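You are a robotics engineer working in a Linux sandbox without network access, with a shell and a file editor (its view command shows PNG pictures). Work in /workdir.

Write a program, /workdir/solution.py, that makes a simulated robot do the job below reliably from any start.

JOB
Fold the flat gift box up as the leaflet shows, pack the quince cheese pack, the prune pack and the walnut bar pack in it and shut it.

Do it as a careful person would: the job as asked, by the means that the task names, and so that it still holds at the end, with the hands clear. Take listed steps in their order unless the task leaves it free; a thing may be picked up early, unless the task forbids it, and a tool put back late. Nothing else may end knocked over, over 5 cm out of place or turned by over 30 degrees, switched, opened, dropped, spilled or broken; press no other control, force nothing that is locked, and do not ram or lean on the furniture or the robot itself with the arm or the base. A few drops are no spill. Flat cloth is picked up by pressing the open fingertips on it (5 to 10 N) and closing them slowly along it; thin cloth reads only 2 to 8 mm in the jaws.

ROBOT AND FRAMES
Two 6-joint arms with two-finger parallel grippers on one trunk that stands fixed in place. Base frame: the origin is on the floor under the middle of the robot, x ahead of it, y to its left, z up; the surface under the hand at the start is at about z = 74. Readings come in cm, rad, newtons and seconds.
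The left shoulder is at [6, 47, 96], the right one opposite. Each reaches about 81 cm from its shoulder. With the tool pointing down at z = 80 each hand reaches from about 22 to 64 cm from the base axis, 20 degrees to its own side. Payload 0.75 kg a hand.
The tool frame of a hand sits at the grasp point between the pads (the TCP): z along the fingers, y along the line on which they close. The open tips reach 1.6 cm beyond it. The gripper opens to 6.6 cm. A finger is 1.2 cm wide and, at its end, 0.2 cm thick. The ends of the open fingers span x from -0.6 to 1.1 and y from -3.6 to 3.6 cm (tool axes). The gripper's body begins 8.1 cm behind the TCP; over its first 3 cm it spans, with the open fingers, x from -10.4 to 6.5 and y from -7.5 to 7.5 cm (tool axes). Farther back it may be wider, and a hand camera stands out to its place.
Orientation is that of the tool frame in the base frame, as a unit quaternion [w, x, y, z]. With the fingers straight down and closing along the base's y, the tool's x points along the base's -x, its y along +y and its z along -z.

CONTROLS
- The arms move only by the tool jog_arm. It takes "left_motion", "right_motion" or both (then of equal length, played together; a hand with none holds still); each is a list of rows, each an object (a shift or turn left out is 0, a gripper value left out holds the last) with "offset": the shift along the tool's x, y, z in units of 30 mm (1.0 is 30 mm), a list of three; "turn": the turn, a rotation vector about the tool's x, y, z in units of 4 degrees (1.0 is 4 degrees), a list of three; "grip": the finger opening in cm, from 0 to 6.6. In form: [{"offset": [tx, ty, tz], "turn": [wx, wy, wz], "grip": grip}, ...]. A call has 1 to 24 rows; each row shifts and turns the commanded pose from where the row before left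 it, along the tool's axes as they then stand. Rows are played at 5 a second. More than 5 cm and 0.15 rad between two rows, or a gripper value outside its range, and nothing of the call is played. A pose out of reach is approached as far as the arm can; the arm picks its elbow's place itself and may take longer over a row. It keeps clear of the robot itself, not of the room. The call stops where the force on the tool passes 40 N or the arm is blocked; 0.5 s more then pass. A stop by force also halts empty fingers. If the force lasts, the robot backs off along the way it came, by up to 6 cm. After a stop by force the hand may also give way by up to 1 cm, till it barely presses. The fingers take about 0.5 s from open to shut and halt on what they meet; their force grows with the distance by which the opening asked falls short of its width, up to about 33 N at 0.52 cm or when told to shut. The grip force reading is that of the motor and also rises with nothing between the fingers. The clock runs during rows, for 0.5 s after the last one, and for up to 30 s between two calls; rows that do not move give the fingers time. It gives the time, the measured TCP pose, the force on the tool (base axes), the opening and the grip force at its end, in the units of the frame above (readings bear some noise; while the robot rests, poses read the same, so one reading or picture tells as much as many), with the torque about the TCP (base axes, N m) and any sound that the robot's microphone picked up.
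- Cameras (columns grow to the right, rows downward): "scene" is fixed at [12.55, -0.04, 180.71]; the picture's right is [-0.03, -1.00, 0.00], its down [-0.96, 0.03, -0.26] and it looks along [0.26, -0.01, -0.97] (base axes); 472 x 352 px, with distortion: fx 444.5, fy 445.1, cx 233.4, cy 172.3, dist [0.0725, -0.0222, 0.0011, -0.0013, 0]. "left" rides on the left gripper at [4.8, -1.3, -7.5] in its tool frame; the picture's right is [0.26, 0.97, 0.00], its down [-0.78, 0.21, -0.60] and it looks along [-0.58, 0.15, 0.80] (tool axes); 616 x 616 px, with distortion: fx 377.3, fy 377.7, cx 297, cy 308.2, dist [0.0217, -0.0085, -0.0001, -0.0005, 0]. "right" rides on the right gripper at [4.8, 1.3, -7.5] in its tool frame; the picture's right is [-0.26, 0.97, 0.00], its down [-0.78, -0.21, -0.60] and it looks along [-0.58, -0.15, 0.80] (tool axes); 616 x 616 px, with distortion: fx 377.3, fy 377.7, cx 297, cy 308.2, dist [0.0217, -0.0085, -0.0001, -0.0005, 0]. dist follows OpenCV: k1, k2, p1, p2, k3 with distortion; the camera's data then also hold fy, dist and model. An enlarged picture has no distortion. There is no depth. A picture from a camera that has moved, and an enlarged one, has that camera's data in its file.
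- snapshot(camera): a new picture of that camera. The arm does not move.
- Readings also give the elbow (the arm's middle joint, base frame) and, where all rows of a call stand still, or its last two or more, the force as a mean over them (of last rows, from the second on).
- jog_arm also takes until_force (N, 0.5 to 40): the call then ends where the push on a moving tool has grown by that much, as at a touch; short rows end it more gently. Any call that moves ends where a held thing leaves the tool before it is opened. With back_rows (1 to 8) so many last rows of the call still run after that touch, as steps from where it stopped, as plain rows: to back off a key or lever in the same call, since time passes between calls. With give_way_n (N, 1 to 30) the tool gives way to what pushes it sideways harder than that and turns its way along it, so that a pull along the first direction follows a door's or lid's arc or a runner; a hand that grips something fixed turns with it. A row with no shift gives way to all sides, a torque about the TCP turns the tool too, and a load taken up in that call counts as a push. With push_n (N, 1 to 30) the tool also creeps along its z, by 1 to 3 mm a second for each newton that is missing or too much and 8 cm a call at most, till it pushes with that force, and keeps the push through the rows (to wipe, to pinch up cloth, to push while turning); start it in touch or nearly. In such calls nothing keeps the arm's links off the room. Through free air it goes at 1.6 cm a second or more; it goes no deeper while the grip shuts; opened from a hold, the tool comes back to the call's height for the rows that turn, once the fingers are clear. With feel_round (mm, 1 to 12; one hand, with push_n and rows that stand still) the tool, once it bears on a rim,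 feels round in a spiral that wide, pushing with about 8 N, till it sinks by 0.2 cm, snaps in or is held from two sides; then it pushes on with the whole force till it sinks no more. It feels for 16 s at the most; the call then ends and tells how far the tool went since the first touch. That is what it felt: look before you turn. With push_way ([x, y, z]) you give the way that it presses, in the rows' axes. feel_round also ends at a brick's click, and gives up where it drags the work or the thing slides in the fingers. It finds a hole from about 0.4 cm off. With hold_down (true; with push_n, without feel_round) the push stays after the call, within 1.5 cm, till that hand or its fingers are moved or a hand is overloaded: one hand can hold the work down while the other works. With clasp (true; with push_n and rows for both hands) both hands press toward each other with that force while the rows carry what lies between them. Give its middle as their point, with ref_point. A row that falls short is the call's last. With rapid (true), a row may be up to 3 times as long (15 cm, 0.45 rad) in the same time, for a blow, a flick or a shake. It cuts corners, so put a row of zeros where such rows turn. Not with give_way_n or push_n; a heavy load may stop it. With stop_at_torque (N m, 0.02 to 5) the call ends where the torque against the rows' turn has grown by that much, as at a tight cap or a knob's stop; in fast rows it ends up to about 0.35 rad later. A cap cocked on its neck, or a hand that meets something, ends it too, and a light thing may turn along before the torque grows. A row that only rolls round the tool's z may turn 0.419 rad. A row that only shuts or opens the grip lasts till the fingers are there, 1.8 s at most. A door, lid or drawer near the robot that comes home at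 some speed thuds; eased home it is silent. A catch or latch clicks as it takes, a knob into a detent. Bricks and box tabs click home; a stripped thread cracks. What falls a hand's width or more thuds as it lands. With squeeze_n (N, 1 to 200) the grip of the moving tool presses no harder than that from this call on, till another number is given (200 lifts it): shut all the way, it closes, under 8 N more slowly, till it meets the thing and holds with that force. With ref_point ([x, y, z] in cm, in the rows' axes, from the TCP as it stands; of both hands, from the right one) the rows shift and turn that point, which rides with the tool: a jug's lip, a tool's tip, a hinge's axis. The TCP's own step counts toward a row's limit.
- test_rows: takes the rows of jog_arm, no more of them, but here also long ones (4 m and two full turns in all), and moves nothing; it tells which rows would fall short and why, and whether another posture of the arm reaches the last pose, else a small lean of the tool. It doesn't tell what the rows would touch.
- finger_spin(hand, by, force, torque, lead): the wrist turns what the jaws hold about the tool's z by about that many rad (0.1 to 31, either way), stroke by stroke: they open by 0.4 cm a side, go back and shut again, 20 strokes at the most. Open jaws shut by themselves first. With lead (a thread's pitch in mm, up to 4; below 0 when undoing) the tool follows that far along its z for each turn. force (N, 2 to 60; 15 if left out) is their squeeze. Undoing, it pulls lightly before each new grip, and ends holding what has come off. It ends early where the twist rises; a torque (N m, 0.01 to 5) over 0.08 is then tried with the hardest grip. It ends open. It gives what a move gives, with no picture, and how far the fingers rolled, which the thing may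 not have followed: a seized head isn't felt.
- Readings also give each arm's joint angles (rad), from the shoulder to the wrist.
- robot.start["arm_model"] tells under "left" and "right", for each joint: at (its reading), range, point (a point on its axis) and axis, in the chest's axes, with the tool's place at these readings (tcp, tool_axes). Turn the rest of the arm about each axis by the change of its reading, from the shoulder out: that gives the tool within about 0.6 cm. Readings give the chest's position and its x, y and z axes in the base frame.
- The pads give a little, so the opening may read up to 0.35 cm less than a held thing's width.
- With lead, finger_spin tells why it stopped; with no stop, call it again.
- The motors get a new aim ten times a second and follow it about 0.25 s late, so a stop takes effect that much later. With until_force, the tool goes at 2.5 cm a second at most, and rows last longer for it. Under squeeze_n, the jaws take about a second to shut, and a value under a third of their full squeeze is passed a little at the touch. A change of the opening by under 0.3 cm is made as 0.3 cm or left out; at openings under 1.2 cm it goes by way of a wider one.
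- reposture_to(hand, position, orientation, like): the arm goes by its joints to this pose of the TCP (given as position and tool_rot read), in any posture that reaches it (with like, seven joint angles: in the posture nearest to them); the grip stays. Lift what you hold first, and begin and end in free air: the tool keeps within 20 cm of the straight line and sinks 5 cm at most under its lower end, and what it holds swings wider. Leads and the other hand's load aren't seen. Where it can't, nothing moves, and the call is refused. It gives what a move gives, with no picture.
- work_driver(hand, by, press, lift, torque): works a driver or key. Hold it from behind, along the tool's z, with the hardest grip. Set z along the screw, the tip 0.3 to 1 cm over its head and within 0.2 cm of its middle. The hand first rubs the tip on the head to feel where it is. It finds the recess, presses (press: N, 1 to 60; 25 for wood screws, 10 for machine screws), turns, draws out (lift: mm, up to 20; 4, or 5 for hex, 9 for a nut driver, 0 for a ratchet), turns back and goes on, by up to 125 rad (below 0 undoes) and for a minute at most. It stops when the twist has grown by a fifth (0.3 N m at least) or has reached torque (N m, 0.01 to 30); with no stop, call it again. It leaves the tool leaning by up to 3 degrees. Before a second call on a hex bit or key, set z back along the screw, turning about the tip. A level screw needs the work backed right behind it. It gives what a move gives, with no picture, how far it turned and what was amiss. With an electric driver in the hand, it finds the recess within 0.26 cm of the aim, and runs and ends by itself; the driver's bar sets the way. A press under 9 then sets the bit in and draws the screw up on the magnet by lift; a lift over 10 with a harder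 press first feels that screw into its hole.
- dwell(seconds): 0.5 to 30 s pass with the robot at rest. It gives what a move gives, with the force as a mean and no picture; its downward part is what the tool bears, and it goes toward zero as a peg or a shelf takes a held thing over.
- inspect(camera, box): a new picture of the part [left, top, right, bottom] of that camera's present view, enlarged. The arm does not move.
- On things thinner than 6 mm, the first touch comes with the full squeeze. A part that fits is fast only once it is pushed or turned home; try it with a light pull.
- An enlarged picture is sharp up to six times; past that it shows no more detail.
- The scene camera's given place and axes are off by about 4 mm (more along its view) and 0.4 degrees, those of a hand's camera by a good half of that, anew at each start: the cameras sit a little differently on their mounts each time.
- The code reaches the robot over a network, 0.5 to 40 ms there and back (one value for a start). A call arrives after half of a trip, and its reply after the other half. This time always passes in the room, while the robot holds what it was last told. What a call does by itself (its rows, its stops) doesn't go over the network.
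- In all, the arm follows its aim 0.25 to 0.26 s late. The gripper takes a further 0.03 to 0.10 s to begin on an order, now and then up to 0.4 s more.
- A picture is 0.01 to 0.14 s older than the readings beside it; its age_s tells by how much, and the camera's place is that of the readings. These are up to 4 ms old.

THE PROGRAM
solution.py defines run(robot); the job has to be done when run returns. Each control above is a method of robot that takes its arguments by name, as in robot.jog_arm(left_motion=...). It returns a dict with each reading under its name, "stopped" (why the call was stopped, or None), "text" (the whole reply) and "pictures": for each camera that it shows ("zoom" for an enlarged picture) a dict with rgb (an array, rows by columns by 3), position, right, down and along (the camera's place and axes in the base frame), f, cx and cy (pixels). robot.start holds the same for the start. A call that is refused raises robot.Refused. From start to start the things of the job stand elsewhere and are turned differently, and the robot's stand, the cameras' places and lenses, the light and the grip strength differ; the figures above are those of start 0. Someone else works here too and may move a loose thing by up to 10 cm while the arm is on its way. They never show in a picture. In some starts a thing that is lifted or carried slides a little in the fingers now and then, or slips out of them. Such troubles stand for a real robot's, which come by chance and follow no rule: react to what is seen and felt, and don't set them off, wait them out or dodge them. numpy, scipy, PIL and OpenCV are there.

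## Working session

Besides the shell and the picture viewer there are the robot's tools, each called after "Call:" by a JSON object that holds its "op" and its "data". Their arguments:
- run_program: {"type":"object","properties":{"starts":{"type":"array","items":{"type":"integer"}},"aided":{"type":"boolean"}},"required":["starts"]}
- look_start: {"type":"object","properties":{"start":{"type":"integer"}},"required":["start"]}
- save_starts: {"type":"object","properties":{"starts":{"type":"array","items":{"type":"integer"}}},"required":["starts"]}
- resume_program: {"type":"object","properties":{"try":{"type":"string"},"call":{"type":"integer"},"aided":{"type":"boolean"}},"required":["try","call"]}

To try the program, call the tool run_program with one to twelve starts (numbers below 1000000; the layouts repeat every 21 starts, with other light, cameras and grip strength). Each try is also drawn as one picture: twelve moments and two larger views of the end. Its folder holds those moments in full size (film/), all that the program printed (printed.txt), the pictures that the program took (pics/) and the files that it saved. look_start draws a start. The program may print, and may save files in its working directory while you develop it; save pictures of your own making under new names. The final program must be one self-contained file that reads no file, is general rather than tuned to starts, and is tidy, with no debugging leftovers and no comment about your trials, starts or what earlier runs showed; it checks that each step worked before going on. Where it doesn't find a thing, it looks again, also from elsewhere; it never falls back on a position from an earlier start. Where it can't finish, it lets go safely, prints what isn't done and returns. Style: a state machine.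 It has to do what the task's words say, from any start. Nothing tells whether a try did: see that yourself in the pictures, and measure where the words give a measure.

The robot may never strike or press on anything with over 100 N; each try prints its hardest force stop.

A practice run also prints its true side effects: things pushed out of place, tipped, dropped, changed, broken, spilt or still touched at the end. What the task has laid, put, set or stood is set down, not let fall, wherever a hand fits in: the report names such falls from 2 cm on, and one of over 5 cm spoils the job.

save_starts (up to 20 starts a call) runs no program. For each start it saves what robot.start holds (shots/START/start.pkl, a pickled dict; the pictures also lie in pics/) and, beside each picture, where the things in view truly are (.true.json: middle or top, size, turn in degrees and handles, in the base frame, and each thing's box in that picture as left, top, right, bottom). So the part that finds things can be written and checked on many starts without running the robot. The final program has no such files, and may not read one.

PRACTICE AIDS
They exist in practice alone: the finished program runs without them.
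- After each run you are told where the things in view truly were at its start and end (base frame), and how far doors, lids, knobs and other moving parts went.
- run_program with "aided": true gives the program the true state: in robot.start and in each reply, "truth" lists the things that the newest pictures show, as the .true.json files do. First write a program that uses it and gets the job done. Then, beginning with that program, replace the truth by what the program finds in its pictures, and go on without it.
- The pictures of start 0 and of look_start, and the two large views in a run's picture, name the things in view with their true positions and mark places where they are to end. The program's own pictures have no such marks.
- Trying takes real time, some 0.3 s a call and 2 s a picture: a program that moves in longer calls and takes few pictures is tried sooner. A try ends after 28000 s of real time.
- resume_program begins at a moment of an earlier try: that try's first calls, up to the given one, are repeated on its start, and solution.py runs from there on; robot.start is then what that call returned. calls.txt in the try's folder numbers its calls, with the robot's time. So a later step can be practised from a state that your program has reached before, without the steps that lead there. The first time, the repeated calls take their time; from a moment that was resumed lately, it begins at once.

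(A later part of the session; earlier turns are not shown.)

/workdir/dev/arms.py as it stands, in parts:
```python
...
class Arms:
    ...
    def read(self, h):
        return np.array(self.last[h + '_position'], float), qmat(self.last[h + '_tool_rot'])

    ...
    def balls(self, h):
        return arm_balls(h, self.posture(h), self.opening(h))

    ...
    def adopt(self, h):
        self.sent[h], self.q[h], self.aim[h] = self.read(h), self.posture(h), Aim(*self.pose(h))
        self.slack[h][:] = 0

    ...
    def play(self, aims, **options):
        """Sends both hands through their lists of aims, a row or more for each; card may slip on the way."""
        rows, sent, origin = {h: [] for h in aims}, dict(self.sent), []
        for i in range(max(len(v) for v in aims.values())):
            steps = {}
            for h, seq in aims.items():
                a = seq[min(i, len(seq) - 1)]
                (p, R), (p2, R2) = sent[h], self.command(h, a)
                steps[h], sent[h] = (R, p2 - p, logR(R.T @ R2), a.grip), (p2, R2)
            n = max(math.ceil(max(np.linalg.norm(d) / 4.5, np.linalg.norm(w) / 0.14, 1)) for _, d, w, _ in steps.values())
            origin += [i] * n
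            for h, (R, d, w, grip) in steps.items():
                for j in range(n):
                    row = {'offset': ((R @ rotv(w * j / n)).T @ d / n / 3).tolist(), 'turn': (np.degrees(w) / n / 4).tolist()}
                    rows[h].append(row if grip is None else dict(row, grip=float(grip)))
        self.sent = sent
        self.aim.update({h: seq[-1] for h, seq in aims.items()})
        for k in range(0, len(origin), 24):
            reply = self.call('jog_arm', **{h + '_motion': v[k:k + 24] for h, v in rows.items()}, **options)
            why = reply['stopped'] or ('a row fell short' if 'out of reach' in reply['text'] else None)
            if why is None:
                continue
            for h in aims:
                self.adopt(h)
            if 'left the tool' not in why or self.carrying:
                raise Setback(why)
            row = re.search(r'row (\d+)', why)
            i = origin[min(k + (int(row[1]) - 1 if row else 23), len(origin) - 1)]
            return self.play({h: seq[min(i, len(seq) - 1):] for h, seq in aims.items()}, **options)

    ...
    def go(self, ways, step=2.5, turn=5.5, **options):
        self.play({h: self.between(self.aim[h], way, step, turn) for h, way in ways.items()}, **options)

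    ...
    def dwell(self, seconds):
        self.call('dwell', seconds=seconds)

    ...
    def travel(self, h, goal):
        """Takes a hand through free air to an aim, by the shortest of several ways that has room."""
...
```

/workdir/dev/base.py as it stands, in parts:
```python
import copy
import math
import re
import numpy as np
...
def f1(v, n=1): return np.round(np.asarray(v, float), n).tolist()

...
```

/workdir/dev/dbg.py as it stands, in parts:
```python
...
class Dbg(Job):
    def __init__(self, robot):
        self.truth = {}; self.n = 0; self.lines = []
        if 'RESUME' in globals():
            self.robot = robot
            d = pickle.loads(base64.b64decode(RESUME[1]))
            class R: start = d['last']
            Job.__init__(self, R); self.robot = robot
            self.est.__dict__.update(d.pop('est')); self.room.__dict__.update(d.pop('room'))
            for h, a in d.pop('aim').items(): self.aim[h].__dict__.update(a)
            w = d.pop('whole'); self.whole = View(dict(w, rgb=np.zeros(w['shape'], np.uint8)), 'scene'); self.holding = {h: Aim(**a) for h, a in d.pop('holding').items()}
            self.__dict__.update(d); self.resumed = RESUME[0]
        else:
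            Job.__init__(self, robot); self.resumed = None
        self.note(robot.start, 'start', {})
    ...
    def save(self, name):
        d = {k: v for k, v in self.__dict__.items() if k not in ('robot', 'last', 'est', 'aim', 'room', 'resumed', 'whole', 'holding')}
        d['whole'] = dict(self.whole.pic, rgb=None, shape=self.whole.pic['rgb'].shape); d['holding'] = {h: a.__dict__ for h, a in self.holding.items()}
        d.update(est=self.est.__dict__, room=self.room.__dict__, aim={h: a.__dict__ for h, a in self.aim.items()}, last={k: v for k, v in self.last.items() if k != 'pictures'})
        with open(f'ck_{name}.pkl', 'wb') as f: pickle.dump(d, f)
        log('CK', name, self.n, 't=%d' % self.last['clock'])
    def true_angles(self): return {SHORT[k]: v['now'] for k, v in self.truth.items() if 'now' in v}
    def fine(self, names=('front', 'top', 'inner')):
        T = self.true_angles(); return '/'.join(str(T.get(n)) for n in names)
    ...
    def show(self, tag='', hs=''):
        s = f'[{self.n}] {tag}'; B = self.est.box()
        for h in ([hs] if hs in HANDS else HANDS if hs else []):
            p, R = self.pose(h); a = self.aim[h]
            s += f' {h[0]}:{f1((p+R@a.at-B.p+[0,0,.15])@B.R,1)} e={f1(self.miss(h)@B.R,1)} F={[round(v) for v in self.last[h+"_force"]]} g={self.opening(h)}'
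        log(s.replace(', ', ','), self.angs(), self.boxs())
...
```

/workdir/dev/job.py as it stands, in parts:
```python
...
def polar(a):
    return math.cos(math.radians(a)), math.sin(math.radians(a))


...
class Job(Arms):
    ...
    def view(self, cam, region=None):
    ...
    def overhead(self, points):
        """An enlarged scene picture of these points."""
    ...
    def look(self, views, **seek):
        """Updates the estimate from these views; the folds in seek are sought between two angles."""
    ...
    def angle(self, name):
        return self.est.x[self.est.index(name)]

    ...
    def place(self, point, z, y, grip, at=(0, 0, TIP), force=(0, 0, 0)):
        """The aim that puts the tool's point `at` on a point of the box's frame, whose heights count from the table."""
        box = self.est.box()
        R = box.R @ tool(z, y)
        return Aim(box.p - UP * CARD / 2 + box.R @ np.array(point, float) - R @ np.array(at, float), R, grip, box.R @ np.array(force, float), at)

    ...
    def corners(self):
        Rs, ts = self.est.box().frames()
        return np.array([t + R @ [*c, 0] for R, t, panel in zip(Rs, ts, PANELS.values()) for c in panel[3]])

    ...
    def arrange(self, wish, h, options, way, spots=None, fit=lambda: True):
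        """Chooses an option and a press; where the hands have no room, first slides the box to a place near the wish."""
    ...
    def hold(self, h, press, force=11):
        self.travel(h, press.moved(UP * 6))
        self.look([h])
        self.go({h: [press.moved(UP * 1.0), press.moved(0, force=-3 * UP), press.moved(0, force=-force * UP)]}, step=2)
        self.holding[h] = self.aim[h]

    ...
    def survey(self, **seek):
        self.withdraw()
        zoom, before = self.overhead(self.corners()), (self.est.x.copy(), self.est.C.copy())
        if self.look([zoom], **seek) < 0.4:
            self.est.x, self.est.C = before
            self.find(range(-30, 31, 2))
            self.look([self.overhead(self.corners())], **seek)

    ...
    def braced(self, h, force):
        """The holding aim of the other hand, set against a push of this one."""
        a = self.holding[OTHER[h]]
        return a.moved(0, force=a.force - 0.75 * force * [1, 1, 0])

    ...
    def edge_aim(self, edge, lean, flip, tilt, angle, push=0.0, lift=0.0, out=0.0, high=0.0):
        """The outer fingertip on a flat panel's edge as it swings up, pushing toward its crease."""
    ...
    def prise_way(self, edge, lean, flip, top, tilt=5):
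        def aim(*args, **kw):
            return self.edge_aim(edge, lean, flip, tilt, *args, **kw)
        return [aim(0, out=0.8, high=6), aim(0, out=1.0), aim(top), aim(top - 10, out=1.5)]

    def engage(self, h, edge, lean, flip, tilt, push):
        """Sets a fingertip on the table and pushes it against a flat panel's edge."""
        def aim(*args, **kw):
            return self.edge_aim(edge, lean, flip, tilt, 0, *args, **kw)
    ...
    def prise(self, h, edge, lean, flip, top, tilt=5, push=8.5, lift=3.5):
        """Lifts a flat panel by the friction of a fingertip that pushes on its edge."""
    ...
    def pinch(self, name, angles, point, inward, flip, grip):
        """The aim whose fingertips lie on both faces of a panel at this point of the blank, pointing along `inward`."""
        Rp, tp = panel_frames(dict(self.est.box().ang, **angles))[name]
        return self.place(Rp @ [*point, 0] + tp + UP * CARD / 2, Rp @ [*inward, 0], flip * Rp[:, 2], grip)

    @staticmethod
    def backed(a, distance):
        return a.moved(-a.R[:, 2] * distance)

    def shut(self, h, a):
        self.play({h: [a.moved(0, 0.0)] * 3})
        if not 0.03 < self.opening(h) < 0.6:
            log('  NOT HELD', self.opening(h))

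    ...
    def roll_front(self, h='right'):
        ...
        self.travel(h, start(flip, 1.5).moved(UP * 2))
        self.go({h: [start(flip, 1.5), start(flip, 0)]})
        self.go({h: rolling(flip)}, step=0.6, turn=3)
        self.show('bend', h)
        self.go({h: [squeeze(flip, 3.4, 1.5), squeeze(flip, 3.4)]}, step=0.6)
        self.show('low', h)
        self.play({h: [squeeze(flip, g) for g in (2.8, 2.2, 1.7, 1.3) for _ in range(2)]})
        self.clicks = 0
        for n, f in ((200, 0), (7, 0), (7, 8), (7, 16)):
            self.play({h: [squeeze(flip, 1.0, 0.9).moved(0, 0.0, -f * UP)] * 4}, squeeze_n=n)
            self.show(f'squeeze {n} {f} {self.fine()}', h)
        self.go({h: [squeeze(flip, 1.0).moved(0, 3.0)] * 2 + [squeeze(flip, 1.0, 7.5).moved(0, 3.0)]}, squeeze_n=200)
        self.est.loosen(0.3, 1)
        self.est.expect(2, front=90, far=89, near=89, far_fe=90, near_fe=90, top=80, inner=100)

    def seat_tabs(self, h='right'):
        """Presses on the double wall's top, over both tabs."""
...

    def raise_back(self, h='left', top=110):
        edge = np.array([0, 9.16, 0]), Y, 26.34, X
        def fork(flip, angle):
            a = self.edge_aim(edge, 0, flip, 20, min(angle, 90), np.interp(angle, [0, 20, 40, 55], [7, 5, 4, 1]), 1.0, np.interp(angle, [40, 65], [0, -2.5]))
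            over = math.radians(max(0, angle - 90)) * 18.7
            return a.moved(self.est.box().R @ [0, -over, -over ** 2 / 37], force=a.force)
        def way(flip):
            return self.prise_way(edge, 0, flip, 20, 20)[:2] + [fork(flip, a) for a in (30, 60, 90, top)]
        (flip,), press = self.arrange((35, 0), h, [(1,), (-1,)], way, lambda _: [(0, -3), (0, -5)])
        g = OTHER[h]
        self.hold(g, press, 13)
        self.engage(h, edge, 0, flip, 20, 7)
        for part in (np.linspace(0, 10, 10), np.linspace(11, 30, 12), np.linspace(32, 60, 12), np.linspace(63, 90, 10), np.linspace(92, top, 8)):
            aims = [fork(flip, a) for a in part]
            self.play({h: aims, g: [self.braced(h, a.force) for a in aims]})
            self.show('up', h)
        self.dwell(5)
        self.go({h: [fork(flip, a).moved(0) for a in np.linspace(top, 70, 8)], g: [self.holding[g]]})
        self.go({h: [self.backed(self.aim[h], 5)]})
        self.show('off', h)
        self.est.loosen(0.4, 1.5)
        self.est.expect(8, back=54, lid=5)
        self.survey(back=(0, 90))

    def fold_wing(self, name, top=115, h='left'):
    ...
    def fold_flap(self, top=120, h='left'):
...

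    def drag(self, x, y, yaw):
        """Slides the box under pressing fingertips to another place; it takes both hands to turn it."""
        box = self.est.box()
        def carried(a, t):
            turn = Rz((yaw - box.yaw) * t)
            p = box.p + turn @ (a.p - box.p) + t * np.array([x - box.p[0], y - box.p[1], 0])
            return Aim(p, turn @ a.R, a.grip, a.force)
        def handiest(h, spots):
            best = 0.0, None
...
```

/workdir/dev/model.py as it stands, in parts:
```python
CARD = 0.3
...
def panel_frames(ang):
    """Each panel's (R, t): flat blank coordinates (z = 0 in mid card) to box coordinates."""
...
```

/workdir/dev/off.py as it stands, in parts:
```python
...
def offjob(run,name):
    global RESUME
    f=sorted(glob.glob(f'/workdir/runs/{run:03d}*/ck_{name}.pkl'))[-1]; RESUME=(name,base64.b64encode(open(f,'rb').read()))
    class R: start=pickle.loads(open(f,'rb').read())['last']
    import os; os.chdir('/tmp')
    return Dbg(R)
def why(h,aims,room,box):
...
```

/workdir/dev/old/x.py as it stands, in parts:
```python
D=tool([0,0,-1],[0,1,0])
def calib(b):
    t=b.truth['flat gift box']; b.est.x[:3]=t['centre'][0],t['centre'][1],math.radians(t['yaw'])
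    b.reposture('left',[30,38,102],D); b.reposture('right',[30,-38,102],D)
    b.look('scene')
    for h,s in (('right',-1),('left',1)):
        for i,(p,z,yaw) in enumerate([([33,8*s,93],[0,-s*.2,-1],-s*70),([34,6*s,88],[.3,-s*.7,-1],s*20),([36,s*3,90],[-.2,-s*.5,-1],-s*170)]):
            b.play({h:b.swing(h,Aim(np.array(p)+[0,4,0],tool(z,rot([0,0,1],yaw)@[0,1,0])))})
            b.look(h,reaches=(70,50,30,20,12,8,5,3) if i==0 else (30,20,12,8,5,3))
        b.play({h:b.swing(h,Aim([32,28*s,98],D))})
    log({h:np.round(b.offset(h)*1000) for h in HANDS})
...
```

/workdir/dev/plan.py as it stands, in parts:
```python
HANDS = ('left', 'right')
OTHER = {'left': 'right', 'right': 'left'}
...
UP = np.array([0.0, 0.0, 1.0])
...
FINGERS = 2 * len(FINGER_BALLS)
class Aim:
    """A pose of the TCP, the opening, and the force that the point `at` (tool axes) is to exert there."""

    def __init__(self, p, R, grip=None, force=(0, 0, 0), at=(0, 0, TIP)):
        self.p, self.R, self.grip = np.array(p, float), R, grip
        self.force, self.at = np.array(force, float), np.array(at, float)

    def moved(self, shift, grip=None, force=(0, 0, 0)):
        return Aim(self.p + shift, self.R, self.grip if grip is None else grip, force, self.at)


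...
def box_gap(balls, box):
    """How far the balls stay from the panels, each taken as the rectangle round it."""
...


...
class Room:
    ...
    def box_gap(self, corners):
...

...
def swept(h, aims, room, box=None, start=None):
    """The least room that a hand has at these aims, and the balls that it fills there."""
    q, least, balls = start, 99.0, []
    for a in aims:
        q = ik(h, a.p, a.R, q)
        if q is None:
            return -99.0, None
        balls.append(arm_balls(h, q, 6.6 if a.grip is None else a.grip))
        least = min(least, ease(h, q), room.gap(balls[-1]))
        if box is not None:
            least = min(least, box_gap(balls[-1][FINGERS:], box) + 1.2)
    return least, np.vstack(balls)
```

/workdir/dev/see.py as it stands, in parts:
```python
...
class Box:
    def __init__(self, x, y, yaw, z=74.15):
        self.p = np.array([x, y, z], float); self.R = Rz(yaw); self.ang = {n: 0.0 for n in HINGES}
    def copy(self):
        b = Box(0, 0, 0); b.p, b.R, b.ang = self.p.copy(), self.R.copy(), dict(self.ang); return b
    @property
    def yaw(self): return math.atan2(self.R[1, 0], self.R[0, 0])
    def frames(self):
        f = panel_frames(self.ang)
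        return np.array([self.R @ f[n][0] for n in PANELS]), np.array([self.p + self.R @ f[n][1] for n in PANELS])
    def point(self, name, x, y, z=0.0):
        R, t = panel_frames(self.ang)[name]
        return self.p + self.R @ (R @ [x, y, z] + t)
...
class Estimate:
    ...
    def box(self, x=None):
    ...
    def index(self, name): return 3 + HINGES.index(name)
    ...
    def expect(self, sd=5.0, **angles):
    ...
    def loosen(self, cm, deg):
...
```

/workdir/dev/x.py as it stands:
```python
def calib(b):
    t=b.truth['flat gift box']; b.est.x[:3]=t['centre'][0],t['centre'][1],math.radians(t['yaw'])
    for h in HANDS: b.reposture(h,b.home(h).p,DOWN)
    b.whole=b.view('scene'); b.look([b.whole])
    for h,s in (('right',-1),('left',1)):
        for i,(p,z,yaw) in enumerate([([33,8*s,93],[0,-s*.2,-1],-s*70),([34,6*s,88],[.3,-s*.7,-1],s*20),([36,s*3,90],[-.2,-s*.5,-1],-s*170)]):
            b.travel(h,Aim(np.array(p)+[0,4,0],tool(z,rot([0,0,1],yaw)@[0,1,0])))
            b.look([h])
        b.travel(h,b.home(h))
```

Call:
{"op": "resume_program", "data": {"try": "032_start5", "call": 245, "aided": true}}

```text
start 5: the program ran to its end; ended at 620 s after 22 calls; force stops 0; side effects: none; picture: runs/033_start5/film.png
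truly, at the start (base frame, cm): flat gift box middle [33.8, 5.1, 74.1], turned -8.0 degrees; quince cheese pack middle [29.9, -26.1, 75.1], turned -164.0 degrees; flat gift box inside top [33.8, 5.3, 74.3], turned -8.0 degrees; prune pack middle [32.3, -41.4, 75.1], turned -73.0 degrees; walnut bar pack middle [42.2, -21.0, 75.0], turned 80.0 degrees; flat gift box front wall middle [32.1, -6.5, 74.1], turned to -0.0 degrees (shut 90.0, open 0.0); flat gift box wall top middle [31.7, -9.3, 74.1], turned to -0.0 degrees (shut 90.0, open 0.0); flat gift box left front ear middle [21.0, -4.9, 74.1], turned to -0.0 degrees (shut 90.0, open 0.0); flat gift box left side middle [22.6, 6.7, 74.1], turned to 0.0 degrees (shut 90.0, open 0.0); flat gift box inner wall middle [31.3, -12.1, 74.1], turned to 0.0 degrees (shut 90.0, open 0.0); flat gift box right front ear middle [43.2, -8.1, 74.1], turned to -0.0 degrees (shut 90.0, open 0.0); flat gift box right side middle [44.9, 3.6, 74.1], turned to 0.0 degrees (shut 90.0, open 0.0); flat gift box back wall middle [35.4, 16.8, 74.1], turned to -0.0 degrees (shut 90.0, open 0.0); flat gift box left back ear middle [24.3, 18.3, 74.1], turned to 0.0 degrees (shut 90.0, open 0.0); flat gift box right back ear middle [46.5, 15.1, 74.1], turned to 0.0 degrees (shut 90.0, open 0.0); flat gift box lid middle [37.0, 27.9, 74.1], turned to 0.0 degrees (shut 90.0, open 0.0)
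truly, at the end (base frame, cm): flat gift box middle [35.3, 4.9, 74.1], turned -2.0 degrees; quince cheese pack middle [29.9, -26.1, 75.1], turned -164.0 degrees; flat gift box inside top [35.3, 5.1, 74.3], turned -2.0 degrees; prune pack middle [32.3, -41.4, 75.1], turned -73.0 degrees; walnut bar pack middle [42.2, -21.0, 75.0], turned 80.0 degrees; flat gift box lid flap middle [36.8, 38.6, 74.2], turned to 0.1 degrees (shut 90.0, open 0.0); flat gift box lid middle [36.3, 27.8, 74.1], turned to 0.0 degrees (shut 90.0, open 0.0); flat gift box left lid wing middle [26.1, 28.6, 74.2], turned to 0.2 degrees (shut 90.0, open 0.0); flat gift box right lid wing middle [46.5, 27.7, 74.2], turned to 0.2 degrees (shut 90.0, open 0.0); flat gift box left back ear middle [29.9, 14.4, 76.7], turned to 82.4 degrees (shut 90.0, open 0.0); flat gift box back wall middle [35.8, 16.7, 74.1], turned to -0.0 degrees (shut 90.0, open 0.0); flat gift box right back ear middle [41.5, 13.8, 76.7], turned to 84.2 degrees (shut 90.0, open 0.0); flat gift box wall top middle [35.0, -3.9, 79.2], turned to 94.1 degrees (shut 90.0, open 0.0); flat gift box front wall middle [34.9, -4.2, 76.7], turned to 89.5 degrees (shut 90.0, open 0.0); flat gift box inner wall middle [35.0, -3.5, 76.7], turned to 85.0 degrees (shut 90.0, open 0.0); flat gift box left side middle [26.7, 5.3, 76.7], turned to 89.7 degrees (shut 90.0, open 0.0)
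truly, parts that move: flat gift box front wall turns from 90 (shut) to 0 (open) degrees: -0 at the start, -0 to 90.5 on the way, 89.5 at the end; flat gift box wall top turns from 90 (shut) to 0 (open) degrees: -0 at the start, -0 to 96.8 on the way, 94.1 at the end; flat gift box left front ear turns from 90 (shut) to 0 (open) degrees: -0 at the start, -0 to 90.1 on the way, 89.6 at the end; flat gift box left side turns from 90 (shut) to 0 (open) degrees: 0 at the start, 0 to 90 on the way, 89.7 at the end; flat gift box inner wall turns from 90 (shut) to 0 (open) degrees: 0 at the start, 0 to 102.3 on the way, 85 at the end; flat gift box right front ear turns from 90 (shut) to 0 (open) degrees: -0 at the start, -0 to 90.3 on the way, 89.6 at the end; flat gift box right side turns from 90 (shut) to 0 (open) degrees: 0 at the start, 0 to 90 on the way, 89.7 at the end; flat gift box back wall turns from 90 (shut) to 0 (open) degrees: -0 at the start, -0 to 0.9 on the way, -0 at the end
```

```bash
cd /workdir/dev; ./l; ./v w380
```

```text
   choose left 1.0 (1,) [-0.0, -3.0, 0.4, -0.0, 0.4, -0.9]
[247] look r 0.69 71 d=[-0.2,-0.5,-0.7]   
[250] look l* 0.92 64 d=[0.0,-0.1,-0.5]   
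[252] look l 0.94 45 d=[0.0,-0.1,-0.4]   
[253] down l:[0.9,34.5,0.8] e=[0.9,-1.7,0.8] F=[0,1,3] g=6.59  
[255] in l:[0.2,32.5,0.9] e=[0.2,-3.0,0.9] F=[-4,3,2] g=6.59  
[256] up l:[0.7,32.3,6.0] e=[0.7,-2.8,1.4] F=[0,0,-6] g=6.59  
[257] up l:[0.4,30.0,14.6] e=[0.4,-2.0,1.4] F=[0,1,-5] g=6.59  
[258] up l:[-0.0,20.5,22.8] e=[-0.0,-0.8,1.7] F=[-7,5,-2] g=6.59  
[259] up l:[-0.3,8.6,26.1] e=[-0.3,-0.5,2.2] F=[-7,7,-4] g=6.59  
[260] up l:[-0.3,2.1,25.4] e=[-0.3,-0.6,2.6] F=[-8,10,-5] g=6.59  
[263] off l:[-0.0,19.0,29.1] e=[-0.0,-0.0,2.0] F=[0,-1,-5] g=6.59  
[267] look s 0.68 332 d=[-0.2,-0.5,-0.7]   
CK back 267 t=619
   choose left -7.9 (10, 1) [-0.0, -3.0, 0.4, 0.2, 0.4, -0.9]
   place (-0.5, None)
Traceback (most recent call last):
  File "solution.py", line 1298, in run
    try: _run(robot)
         ~~~~^^^^^^^
  File "solution.py", line 1289, in run
    b.fold_wing('far_wing'); b.save('far_wing')
    ~~~~~~~~~~~^^^^^^^^^^^^
  File "solution.py", line 1131, in fold_wing
    (slant, flip), press = self.arrange((35, 0), h, [(b, f) for b in (20, 35, 10) for f in (1, -1)], way, lambda *_: [(0, -3), (0, -5)])
                           ~~~~~~~~~~~~^^^^^^^^^^^^^^^^^^^^^^^^^^^^^^^^^^^^^^^^^^^^^^^^^^^^^^^^^^^^^^^^^^^^^^^^^^^^^^^^^^^^^^^^^^^^^^^^^
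  File "solution.py", line 827, in arrange
    raise Setback('no room for the hands')
<run_path>.Setback: no room for the hands

/workdir/runs/033_start5 [247, 250, 252, 267]
```

```bash
cd /workdir/dev; python3 - <<'E'
s=open('arms.py').read()
s=s.replace('''            for h in aims:
                self.adopt(h)
            if 'left the tool' ''','''            aims = {h: aims.get(h, [self.aim[h]]) for h in HANDS}
            for h in HANDS:
                self.adopt(h)
            if 'left the tool' ''')
open('arms.py','w').write(s)
E
cat > e1.py <<'E'
CHEAT=True
def run(robot):
    b = Dbg(robot); b.room.least_y=-4.0
    b.roll_front(); b.seat_tabs(); b.save('tray')
    b.raise_back(); b.save('back')
    b.fold_wing('far_wing'); b.save('far_wing')
    b.fold_wing('near_wing'); b.save('near_wing')
    b.fold_flap(); b.save('flap')
E
./mk x.py e1.py 27 top
```

```text
resume 027_start5 call 218
```

Call:
{"op": "resume_program", "data": {"try": "027_start5", "call": 218, "aided": true}}

```text
start 5: the program ran to its end; ended at 609 s after 47 calls; force stops 0; side effects: none; picture: runs/034_start5/film.png
truly, at the start (base frame, cm): flat gift box middle [33.8, 5.1, 74.1], turned -8.0 degrees; quince cheese pack middle [29.9, -26.1, 75.1], turned -164.0 degrees; flat gift box inside top [33.8, 5.3, 74.3], turned -8.0 degrees; prune pack middle [32.3, -41.4, 75.1], turned -73.0 degrees; walnut bar pack middle [42.2, -21.0, 75.0], turned 80.0 degrees; flat gift box front wall middle [32.1, -6.5, 74.1], turned to -0.0 degrees (shut 90.0, open 0.0); flat gift box wall top middle [31.7, -9.3, 74.1], turned to -0.0 degrees (shut 90.0, open 0.0); flat gift box left front ear middle [21.0, -4.9, 74.1], turned to -0.0 degrees (shut 90.0, open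 0.0); flat gift box left side middle [22.6, 6.7, 74.1], turned to 0.0 degrees (shut 90.0, open 0.0); flat gift box inner wall middle [31.3, -12.1, 74.1], turned to 0.0 degrees (shut 90.0, open 0.0); flat gift box right front ear middle [43.2, -8.1, 74.1], turned to -0.0 degrees (shut 90.0, open 0.0); flat gift box right side middle [44.9, 3.6, 74.1], turned to 0.0 degrees (shut 90.0, open 0.0); flat gift box back wall middle [35.4, 16.8, 74.1], turned to -0.0 degrees (shut 90.0, open 0.0); flat gift box left back ear middle [24.3, 18.3, 74.1], turned to 0.0 degrees (shut 90.0, open 0.0); flat gift box right back ear middle [46.5, 15.1, 74.1], turned to 0.0 degrees (shut 90.0, open 0.0); flat gift box lid middle [37.0, 27.9, 74.1], turned to 0.0 degrees (shut 90.0, open 0.0)
truly, at the end (base frame, cm): flat gift box middle [35.7, 5.2, 74.1], turned -3.0 degrees; quince cheese pack middle [29.9, -26.1, 75.1], turned -164.0 degrees; flat gift box inside top [35.7, 5.3, 74.3], turned -3.0 degrees; prune pack middle [32.3, -41.4, 75.1], turned -73.0 degrees; walnut bar pack middle [42.2, -21.0, 75.0], turned 80.0 degrees; flat gift box lid flap middle [37.2, 38.8, 74.2], turned to 0.7 degrees (shut 90.0, open 0.0); flat gift box lid middle [36.7, 28.1, 74.1], turned to -0.0 degrees (shut 90.0, open 0.0); flat gift box left lid wing middle [26.5, 28.9, 74.2], turned to 0.3 degrees (shut 90.0, open 0.0); flat gift box right lid wing middle [46.9, 28.0, 74.2], turned to 0.3 degrees (shut 90.0, open 0.0); flat gift box left back ear middle [30.3, 14.6, 76.7], turned to 82.5 degrees (shut 90.0, open 0.0); flat gift box back wall middle [36.2, 16.9, 74.1], turned to 0.0 degrees (shut 90.0, open 0.0); flat gift box right back ear middle [41.9, 14.0, 76.7], turned to 84.2 degrees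 (shut 90.0, open 0.0); flat gift box wall top middle [35.3, -3.7, 79.3], turned to 87.2 degrees (shut 90.0, open 0.0); flat gift box left side middle [27.0, 5.5, 76.7], turned to 89.7 degrees (shut 90.0, open 0.0); flat gift box front wall middle [35.3, -4.0, 76.7], turned to 89.4 degrees (shut 90.0, open 0.0); flat gift box inner wall middle [35.3, -3.3, 76.8], turned to 92.0 degrees (shut 90.0, open 0.0)
truly, parts that move: flat gift box front wall turns from 90 (shut) to 0 (open) degrees: -0 at the start, -0 to 90 on the way, 89.4 at the end; flat gift box wall top turns from 90 (shut) to 0 (open) degrees: -0 at the start, -0 to 97 on the way, 87.2 at the end; flat gift box left front ear turns from 90 (shut) to 0 (open) degrees: -0 at the start, -0 to 89.8 on the way, 89.6 at the end; flat gift box left side turns from 90 (shut) to 0 (open) degrees: 0 at the start, 0 to 90 on the way, 89.7 at the end; flat gift box inner wall turns from 90 (shut) to 0 (open) degrees: 0 at the start, 0 to 110 on the way, 92 at the end; flat gift box right front ear turns from 90 (shut) to 0 (open) degrees: -0 at the start, -0 to 90 on the way, 89.6 at the end; flat gift box right side turns from 90 (shut) to 0 (open) degrees: 0 at the start, 0 to 90 on the way, 89.4 at the end; flat gift box back wall turns from 90 (shut) to 0 (open) degrees: -0 at the start, -0 to 0.6 on the way, 0 at the end
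```

```bash
cd /workdir/dev; ./l; ./v w380
```

```text
   choose right 0.8 (1,) [-0.0, 5.0, 0.4, 0.4, -0.1, -0.9]
[221] bend r:[0.0,-7.0,2.3] e=[0.0,-0.8,-0.4] F=[-6,-7,5] g=3.26 front=89 inner=54 near_fe=90 near=90 far_fe=90 far=90 top=97 
[222] low r:[0.1,-7.8,0.9] e=[0.1,-0.2,0.3] F=[-6,-11,8] g=3.33  
  STOP 223 stopped in row 2 (right hand): the held thing left the tool; the commanded pose is now the measured one
  STOP 224 stopped in row 7 (right hand): the held thing left the tool; the commanded pose is now the measured one
[226] squeeze 200 0 90.0/70.1/110.0 r:[0.5,-8.7,1.3] e=[0.5,0.1,0.4] F=[11,15,-10] g=0.85 front=90 inner=110 top=70 box=35.6,5.3,-2
[227] squeeze 7 0 90.0/70.1/110.0 r:[0.4,-8.8,1.3] e=[0.4,0.1,0.4] F=[10,13,-10] g=0.85  
[228] squeeze 7 8 90.0/70.5/109.6 r:[0.3,-8.8,1.1] e=[0.3,-0.0,0.2] F=[7,10,0] g=0.85  
[229] squeeze 7 16 89.9/70.7/109.4 r:[0.3,-8.8,1.1] e=[0.3,-0.0,0.2] F=[10,13,7] g=0.85 inner=109 top=71 
[232] look r 0.75 111 d=[-0.1,-0.6,-0.7] WRONG {inner: 99/103} inner=103 top=76 
  SOUND 236 click, click
[238] seat 89.5/87.2/92.0 r:[0.1,-8.7,5.3] e=[0.1,-0.3,-0.2] F=[-1,1,17] g=6.55 inner=92 top=87 
[243] look s 0.71 360 d=[-0.2,-0.5,-0.6]  front=89 box=35.6,5.2,-2
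CK tray 243 t=568
   choose left 1.0 (1,) [-0.0, -3.0, 0.4, -0.0, 0.4, -0.9]
[245] look r 0.65 67 d=[-0.2,-0.5,-0.6]   
[248] look l* 0.98 61 d=[0.1,0.0,-0.4]   
[250] look l 0.96 50 d=[0.0,0.0,-0.4]   
[251] down l:[0.1,35.7,0.2] e=[0.1,-0.5,0.1] F=[1,1,3] g=6.59  
[253] in l:[-0.1,35.4,0.0] e=[-0.1,-0.1,-0.0] F=[1,13,2] g=6.59  
[254] up l:[0.2,34.8,5.0] e=[0.2,-0.3,0.4] F=[-3,10,-5] g=6.59 lid=9 flap=3 box=35.7,5.1,-2
[255] up l:[-0.1,30.7,13.7] e=[-0.1,-1.3,0.5] F=[1,1,-6] g=6.59 lid=0 flap=1 box=35.7,5.1,-3
[256] up l:[-0.1,20.9,21.6] e=[-0.1,-0.4,0.5] F=[-6,4,-2] g=6.59  
[257] up l:[-0.3,9.0,24.5] e=[-0.3,-0.2,0.6] F=[-8,8,-2] g=6.59  
[258] up l:[-0.3,2.4,23.5] e=[-0.3,-0.2,0.7] F=[-7,10,-4] g=6.59  
[261] off l:[0.0,19.3,27.7] e=[0.0,0.2,0.6] F=[0,0,-5] g=6.59 far=89 
[265] look s 0.75 377 d=[-0.2,-0.6,0.2]   box=35.7,5.2,-3
CK back 265 t=609
   choose left -7.9 (10, 1) [-0.0, -3.0, 0.4, 0.2, 0.4, -0.9]
   place (-0.5, None)
Traceback (most recent call last):
  File "solution.py", line 1300, in run
    try: _run(robot)
         ~~~~^^^^^^^
  File "solution.py", line 1291, in run
    b.fold_wing('far_wing'); b.save('far_wing')
    ~~~~~~~~~~~^^^^^^^^^^^^
  File "solution.py", line 1132, in fold_wing
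    (slant, flip), press = self.arrange((35, 0), h, [(b, f) for b in (20, 35, 10) for f in (1, -1)], way, lambda *_: [(0, -3), (0, -5)])
                           ~~~~~~~~~~~~^^^^^^^^^^^^^^^^^^^^^^^^^^^^^^^^^^^^^^^^^^^^^^^^^^^^^^^^^^^^^^^^^^^^^^^^^^^^^^^^^^^^^^^^^^^^^^^^^
  File "solution.py", line 828, in arrange
    raise Setback('no room for the hands')
<run_path>.Setback: no room for the hands

/workdir/runs/034_start5 [232, 243, 245, 248, 250, 265]
```

```bash
cd /workdir/dev; python3 - <<'E'
s=open('job.py').read()
old=s[s.index("    def raise_back"):s.index("    def drag(self")]
new='''    def lift_lid(self, h='left'):
        edge = np.array([0, 14.26, 0]), Y, 21.24, X
        (flip,), press = self.arrange((35, 0), h, [(1,), (-1,)], lambda flip: self.prise_way(edge, 0, flip, 48, 10), lambda _: [(0, -3), (0, -5)])
        self.hold(OTHER[h], press, 13)
        self.prise(h, edge, 0, flip, 48, 10, push=7, lift=1.8)
        self.go({h: [self.backed(self.aim[h], 3)]})
        self.est.expect(4, back=2, lid=18)
        self.look([self.overhead(self.corners()), h], lid=(0, 40))

    def guide(self, name, point, slants, stages, rest, h='left'):
        """Pinches a part of the lid and leads it through stages of the folds' angles, holds it at the last, and lets it go at rest."""
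        def aim(slant, flip, angles, grip=0.0):
            c, n = polar(slant)
            return self.pinch(name, angles, point, (n, -c), flip, grip)
        def path(slant, flip, marks, n):
            ends = list(itertools.accumulate([self.est.box().ang] + marks, lambda a, b: {**a, **b}))
            return [aim(slant, flip, {k: a[k] + (b[k] - a[k]) * t for k in a}) for a, b in zip(ends, ends[1:]) for t in np.linspace(0, 1, n + 1)[1:]]
        def way(slant, flip):
            return [self.backed(aim(slant, flip, {}, 5.0), 6), aim(slant, flip, {})] + path(slant, flip, stages + [rest], 3)
        (slant, flip), press = self.arrange((35, 0), h, [(a, f) for a in slants for f in (1, -1)], way, lambda *_: [(0, -3), (0, -5)])
        if OTHER[h] not in self.holding:
            self.hold(OTHER[h], press, 13)
        self.travel(h, self.backed(aim(slant, flip, {}, 5.0), 6))
        self.look([h])
        self.go({h: [aim(slant, flip, {}, 5.0)]}, step=1.5)
        self.shut(h, self.aim[h])
        self.show('shut', h)
        aims = path(slant, flip, stages + [rest], 12)
        self.go({h: aims[:-12]}, turn=7)
        self.show(name, h)
        self.dwell(6)
        loose = aims[-1].moved(0, 4.0)
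        self.go({h: aims[-12:] + [loose, loose, self.backed(loose, 7)]}, turn=7)
        self.est.loosen(0.3, 1)
        self.est.expect(5, **{'back': self.angle('back'), 'lid': self.angle('lid'), **rest})
        self.look([h])

    def raise_back(self):
        self.guide('flap', (0, 33.3), (15, 0, 30), [{'back': 90, 'lid': 15}], {'back': 53, 'lid': 15})

    def fold_wing(self, name, top=115):
        s = 1 if name == 'far_wing' else -1
        self.guide(name, (s * 11.0, 27.2), (-20 * s, -35 * s, -10 * s), [{name: top}], {name: 0.58 * top})

    def fold_flap(self, top=120):
        self.guide('flap', (0, 33.3), (15, 30, 0), [{'back': 20, 'lid': 0, 'flap': 60}, {'back': 10, 'lid': 0, 'flap': top}], {'back': 40, 'lid': 10, 'flap': 0.58 * top})

'''
s=s.replace(old,new).replace("((200, 0), (7, 0), (7, 8), (7, 16))","((200, 0), (7, 8), (2, 12))")
open('job.py','w').write(s)
s=open('base.py').read().replace("import math\n","import itertools\nimport math\n"); open('base.py','w').write(s)
E
cat > e1.py <<'E'
CHEAT=True
def run(robot):
    b = Dbg(robot); b.room.least_y=-4.0
    b.lift_lid(); b.save('lifted')
    b.raise_back(); b.save('back')
    b.fold_wing('far_wing'); b.save('far_wing')
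    b.fold_wing('near_wing'); b.save('near_wing')
    b.fold_flap(); b.survey(); b.save('flap')
E
cat > /tmp/t.py <<'E'
exec(open('/workdir/dev/off.py').read())
log=print
b=offjob(34,'tray')
class Done(Exception): pass
def stop(*a,**k): raise Done
b.hold=stop; b.drag=stop
for f,ang in ((b.raise_back,dict(lid=18)),(lambda:b.fold_wing('far_wing'),dict(back=53,lid=15)),(lambda:b.fold_wing('near_wing'),dict(far_wing=67)),(b.fold_flap,dict(near_wing=67))):
    b.est.expect(1,**ang)
    try: f()
    except (Done,Setback) as e: print(repr(e))
E
time python3 /tmp/t.py
```

```text
   choose left 1.2 (15, -1) [-0.0, -3.0, 0.4, -0.0, 0.4, -0.9]
Done()
   choose left 1.6 (-20, -1) [-0.0, -3.0, 0.4, -0.0, 0.4, -0.9]
Done()
   choose left 1.6 (20, 1) [-0.0, -3.0, 0.4, -0.0, 0.4, -0.9]
Done()
   choose left -1.6 (30, 1) [-0.0, -3.0, 0.4, 0.2, 0.4, -0.9]
   place (-0.5, None)
Setback('no room for the hands')
real	0m50.284s
user	0m48.509s
sys	0m0.137s
```

```bash
cd /workdir/dev; cat > /tmp/t.py <<'E'
exec(open('/workdir/dev/off.py').read())
log=print
b=offjob(34,'tray'); self=b
b.est.expect(1,back=53,lid=15,far_wing=67,near_wing=67)
for slant in (15,30,50):
  for flip in (1,-1):
    c,n=polar(slant); print(slant,flip)
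    why('left',[self.pinch('flap',dict(back=k,lid=l,flap=f),(0,33.3),(n,-c),flip,0) for k,l,f in ((53,15,0),(20,0,60),(10,0,120),(40,10,70))],b.room,b.est.box())
E
python3 /tmp/t.py
```

```text
15 1
  ease 2.6 plate 16.9(ball 13) leaflet 28.7 box 5.8 [0.54, -0.15, 2.11, 0.28, 0.78, -2.76] [35.9, 24.6, 97.3]
  ease -0.6 plate 7.9(ball 13) leaflet 26.3 box 4.8 [0.31, 0.0, 2.38, 0.21, 0.47, -3.03] [36.4, 35.3, 85.2]
  ease 8.2 plate 5.6(ball 13) leaflet 22.7 box -2.8 [0.81, 0.46, 2.08, -0.79, 1.08, -1.91] [36.3, 33.4, 80.7]
  ease 9.3 plate 13.0(ball 13) leaflet 26.4 box 1.7 [0.88, 0.2, 1.86, -0.56, 1.34, -2.18] [36.0, 26.9, 93.6]
15 -1
  ease 5.3 plate 18.2(ball 12) leaflet 26.9 box 4.6 [0.54, -0.15, 2.11, 0.28, 0.78, 0.38] [35.9, 24.6, 97.3]
  ease 2.2 plate 11.5(ball 12) leaflet 24.5 box 4.8 [0.31, 0.0, 2.38, 0.21, 0.47, 0.12] [36.4, 35.3, 85.2]
  ease 8.2 plate 10.5(ball 12) leaflet 20.1 box -2.8 [0.81, 0.46, 2.08, -0.79, 1.08, 1.23] [36.3, 33.4, 80.7]
  ease 9.3 plate 14.9(ball 12) leaflet 24.0 box 0.3 [0.88, 0.2, 1.86, -0.56, 1.34, 0.97] [36.0, 26.9, 93.6]
30 1
  ease 2.2 plate 13.2(ball 13) leaflet 28.9 box 4.8 [0.66, -0.25, 2.29, -0.06, 0.47, -2.38] [35.5, 24.6, 97.2]
  ease -1.6 plate 4.3(ball 13) leaflet 26.6 box 5.0 [0.39, -0.06, 2.57, -0.33, 0.09, -2.43] [36.0, 35.2, 85.1]
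  ease 7.3 plate 3.4(ball 13) leaflet 25.0 box -1.3 [0.89, 0.43, 2.26, -1.11, 0.98, -1.58] [35.9, 33.5, 80.6]
  ease 9.3 plate 9.4(ball 13) leaflet 28.1 box 0.7 [0.97, 0.11, 2.05, -0.8, 1.18, -1.97] [35.6, 27.0, 93.4]
30 -1
  ease 2.2 plate 15.4(ball 12) leaflet 28.9 box 2.7 [0.66, -0.25, 2.29, -0.06, 0.47, 0.76] [35.5, 24.6, 97.2]
  ease -1.6 plate 9.1(ball 12) leaflet 26.6 box 5.0 [0.39, -0.06, 2.57, -0.33, 0.09, 0.71] [36.0, 35.2, 85.1]
  ease 7.3 plate 7.0(ball 17) leaflet 23.9 box -1.3 [0.89, 0.43, 2.26, -1.11, 0.98, 1.56] [35.9, 33.5, 80.6]
  ease 9.3 plate 12.3(ball 12) leaflet 27.8 box 0.1 [0.97, 0.11, 2.05, -0.8, 1.18, 1.18] [35.6, 27.0, 93.4]
50 1
  ease 1.8 plate 8.2(ball 13) leaflet 29.0 box 2.5 [0.88, -0.27, 2.47, -1.4, 0.43, -0.93] [35.1, 24.5, 96.8]
  ease 3.0 plate 2.1(ball 13) leaflet 26.7 box 5.5 [0.55, 0.04, 2.77, -2.62, 0.59, 0.02] [35.6, 35.2, 84.7]
  ease 6.7 plate 0.3(ball 17) leaflet 25.1 box 4.6 [0.98, 0.49, 2.46, -1.6, 1.04, -1.05] [35.5, 33.7, 80.3]
  ease 8.2 plate 4.9(ball 13) leaflet 28.2 box -0.9 [1.08, 0.06, 2.3, -1.21, 1.07, -1.56] [35.2, 27.2, 93.1]
50 -1
  ease 1.8 plate 11.8(ball 12) leaflet 29.0 box 1.6 [0.88, -0.27, 2.47, -1.4, 0.43, 2.21] [35.1, 24.5, 96.8]
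  ease -2.2 plate 6.6(ball 16) leaflet 26.7 box 5.5 [0.55, 0.04, 2.77, -2.62, 0.59, 3.16] [35.6, 35.2, 84.7]
  ease 6.7 plate 0.3(ball 17) leaflet 25.1 box 0.2 [0.98, 0.49, 2.46, -1.6, 1.04, 2.1] [35.5, 33.7, 80.3]
  ease 8.2 plate 9.2(ball 12) leaflet 28.2 box -0.9 [1.08, 0.06, 2.3, -1.21, 1.07, 1.58] [35.2, 27.2, 93.1]
```

```bash
cd /workdir/dev; python3 - <<'E'
s=open('plan.py').read()
s=s.replace('''    """A pose of the TCP, the opening, and the force that the point `at` (tool axes) is to exert there."""
''','''    """A pose of the TCP, the opening, the force that the point `at` (tool axes) is to exert there, and the folds by then."""
    folds = {}
''').replace("box_gap(balls[-1][FINGERS:], box) + 1.2","box_gap(balls[-1][FINGERS:], box.bent(a.folds)) + 1.2")
open('plan.py','w').write(s)
s=open('see.py').read()
s=s.replace("    @property\n    def yaw","    def bent(self, folds):\n        box = self.copy()\n        box.ang.update(folds)\n        return box\n    @property\n    def yaw")
open('see.py','w').write(s)
s=open('job.py').read()
s=s.replace("        return self.place(Rp @ [*point, 0] + tp + UP * CARD / 2, Rp @ [*inward, 0], flip * Rp[:, 2], grip)\n","        aim = self.place(Rp @ [*point, 0] + tp + UP * CARD / 2, Rp @ [*inward, 0], flip * Rp[:, 2], grip)\n        aim.folds = angles\n        return aim\n")
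open('job.py','w').write(s)
s=open('dbg.py').read()
s=s.replace("self.holding = {h: Aim(**a) for h, a in d.pop('holding').items()}","self.holding = {h: Aim(**{k: v for k, v in a.items() if k != 'folds'}) for h, a in d.pop('holding').items()}")
open('dbg.py','w').write(s)
E
./mk x.py e1.py 34 tray
```

```text
resume 034_start5 call 243
```

Call:
{"op": "resume_program", "data": {"try": "034_start5", "call": 243, "aided": true}}

```text
start 5: the program ran to its end; ended at 588 s after 15 calls; force stops 0; side effects: sweet box is still touched; picture: runs/035_start5/film.png
truly, at the start (base frame, cm): flat gift box middle [33.8, 5.1, 74.1], turned -8.0 degrees; quince cheese pack middle [29.9, -26.1, 75.1], turned -164.0 degrees; flat gift box inside top [33.8, 5.3, 74.3], turned -8.0 degrees; prune pack middle [32.3, -41.4, 75.1], turned -73.0 degrees; walnut bar pack middle [42.2, -21.0, 75.0], turned 80.0 degrees; flat gift box front wall middle [32.1, -6.5, 74.1], turned to -0.0 degrees (shut 90.0, open 0.0); flat gift box wall top middle [31.7, -9.3, 74.1], turned to -0.0 degrees (shut 90.0, open 0.0); flat gift box left front ear middle [21.0, -4.9, 74.1], turned to -0.0 degrees (shut 90.0, open 0.0); flat gift box left side middle [22.6, 6.7, 74.1], turned to 0.0 degrees (shut 90.0, open 0.0); flat gift box inner wall middle [31.3, -12.1, 74.1], turned to 0.0 degrees (shut 90.0, open 0.0); flat gift box right front ear middle [43.2, -8.1, 74.1], turned to -0.0 degrees (shut 90.0, open 0.0); flat gift box right side middle [44.9, 3.6, 74.1], turned to 0.0 degrees (shut 90.0, open 0.0); flat gift box back wall middle [35.4, 16.8, 74.1], turned to -0.0 degrees (shut 90.0, open 0.0); flat gift box left back ear middle [24.3, 18.3, 74.1],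 turned to 0.0 degrees (shut 90.0, open 0.0); flat gift box right back ear middle [46.5, 15.1, 74.1], turned to 0.0 degrees (shut 90.0, open 0.0); flat gift box lid middle [37.0, 27.9, 74.1], turned to 0.0 degrees (shut 90.0, open 0.0)
truly, at the end (base frame, cm): flat gift box middle [35.7, 5.2, 74.1], turned -3.0 degrees; quince cheese pack middle [29.9, -26.1, 75.1], turned -164.0 degrees; flat gift box inside top [35.7, 5.4, 74.3], turned -3.0 degrees; prune pack middle [32.3, -41.4, 75.1], turned -73.0 degrees; walnut bar pack middle [42.2, -21.0, 75.0], turned 80.0 degrees; flat gift box inner wall middle [35.3, -3.2, 76.8], turned to 92.0 degrees (shut 90.0, open 0.0); flat gift box front wall middle [35.2, -4.0, 76.7], turned to 89.4 degrees (shut 90.0, open 0.0); flat gift box wall top middle [35.3, -3.6, 79.3], turned to 87.2 degrees (shut 90.0, open 0.0); flat gift box left side middle [27.1, 5.7, 76.7], turned to 89.7 degrees (shut 90.0, open 0.0); flat gift box right side middle [44.4, 4.8, 76.7], turned to 89.5 degrees (shut 90.0, open 0.0); flat gift box left back ear middle [30.3, 14.7, 76.7], turned to 82.5 degrees (shut 90.0, open 0.0); flat gift box right back ear middle [42.0, 14.0, 76.7], turned to 84.3 degrees (shut 90.0, open 0.0); flat gift box back wall middle [36.3, 16.9, 74.1], turned to 0.0 degrees (shut 90.0, open 0.0); flat gift box lid flap middle [37.4, 38.8, 74.9], turned to 0.1 degrees (shut 90.0, open 0.0); flat gift box lid middle [36.9, 28.1, 74.5], turned to 2.2 degrees (shut 90.0, open 0.0); flat gift box left lid wing middle [26.7, 29.0, 74.5], turned to 0.2 degrees (shut 90.0, open 0.0)
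truly, parts that move: flat gift box front wall turns from 90 (shut) to 0 (open) degrees: -0 at the start, -0 to 90 on the way, 89.4 at the end; flat gift box wall top turns from 90 (shut) to 0 (open) degrees: -0 at the start, -0 to 97 on the way, 87.2 at the end; flat gift box left front ear turns from 90 (shut) to 0 (open) degrees: -0 at the start, -0 to 89.8 on the way, 89.6 at the end; flat gift box left side turns from 90 (shut) to 0 (open) degrees: 0 at the start, 0 to 90 on the way, 89.7 at the end; flat gift box inner wall turns from 90 (shut) to 0 (open) degrees: 0 at the start, 0 to 110 on the way, 92 at the end; flat gift box right front ear turns from 90 (shut) to 0 (open) degrees: -0 at the start, -0 to 90 on the way, 89.6 at the end; flat gift box right side turns from 90 (shut) to 0 (open) degrees: 0 at the start, 0 to 90 on the way, 89.5 at the end; flat gift box back wall turns from 90 (shut) to 0 (open) degrees: -0 at the start, -0 to 0.6 on the way, 0 at the end
```

```bash
cd /workdir/dev; ./l; ./v w380
```

```text
   choose left 1.6 (1,) [-0.0, -3.0, 0.4, -0.0, 0.4, -0.9]
[245] look r 0.76 77 d=[-0.2,-0.5,-0.6]   
[248] look l 0.91 50 d=[-0.2,-0.2,-0.6]   
[250] look l 0.88 44 d=[-0.2,-0.2,-0.5]   
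[251] down l:[0.0,35.7,0.1] e=[0.0,-0.5,0.1] F=[2,0,4] g=6.59  
[253] in l:[0.1,35.5,0.1] e=[0.1,0.0,0.0] F=[-4,14,4] g=6.59  box=35.6,5.1,-2
[254] up l:[-0.4,26.7,16.2] e=[-0.4,-1.7,0.3] F=[0,0,-6] g=6.59 lid=2 box=35.7,5.2,-3
[258] look s+l 0.73 343 d=[-0.3,-0.3,-0.1]   
CK lifted 258 t=588
   choose left -6.8 (0, -1) [0.0, -3.0, 0.4, 0.2, 0.4, -0.9]
   place (-0.5, None)
k')
    ~~~~~~~~~~~~^^
  File "solution.py", line 1146, in raise_back
    self.guide('flap', (0, 33.3), (15, 0, 30), [{'back': 90, 'lid': 15}], {'back': 53, 'lid': 15})
    ~~~~~~~~~~^^^^^^^^^^^^^^^^^^^^^^^^^^^^^^^^^^^^^^^^^^^^^^^^^^^^^^^^^^^^^^^^^^^^^^^^^^^^^^^^^^^^
  File "solution.py", line 1127, in guide
    (slant, flip), press = self.arrange((35, 0), h, [(a, f) for a in slants for f in (1, -1)], way, lambda *_: [(0, -3), (0, -5)])
                           ~~~~~~~~~~~~^^^^^^^^^^^^^^^^^^^^^^^^^^^^^^^^^^^^^^^^^^^^^^^^^^^^^^^^^^^^^^^^^^^^^^^^^^^^^^^^^^^^^^^^^^^
  File "solution.py", line 834, in arrange
    raise Setback('no room for the hands')
<run_path>.Setback: no room for the hands

/workdir/runs/035_start5 [245, 248, 250, 257, 258]
```

```bash
cd /workdir/dev; cat > e1.py <<'E'
CHEAT=True
def run(robot):
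    b = Dbg(robot); b.room.least_y=-4.0; self=b; h='left'; g='right'
    edge = np.array([0, 14.26, 0]), Y, 21.24, X
    (flip,), press = self.arrange((35, 0), h, [(1,), (-1,)], lambda flip: self.prise_way(edge, 0, flip, 48, 10), lambda _: [(0, -3), (0, -5)])
    self.hold(OTHER[h], press, 13)
    self.engage(h, edge, 0, flip, 20, 7)
    b.view('scene'); b.save('in')
    for a0,a1 in ((0,3),(3,6),(6,10),(10,14),(14,19),(19,25),(25,35),(35,48)):
        way=[self.edge_aim(edge,0,flip,20,a,7,min(1.5,a*.3)) for a in np.linspace(a0,a1,4)[1:]]
        self.play({h: way, g: [self.braced(h, a.force) for a in way]})
        self.show('up '+b.fine(('back','lid','flap')), h)
        T=b.true_angles(); R,t=panel_frames(T)['flap']; log('    edge',f1(R@[0,35.5,0]+t+[0,0,.15],2))
E
./mk x.py e1.py 34 tray
```

```text
resume 034_start5 call 243
```

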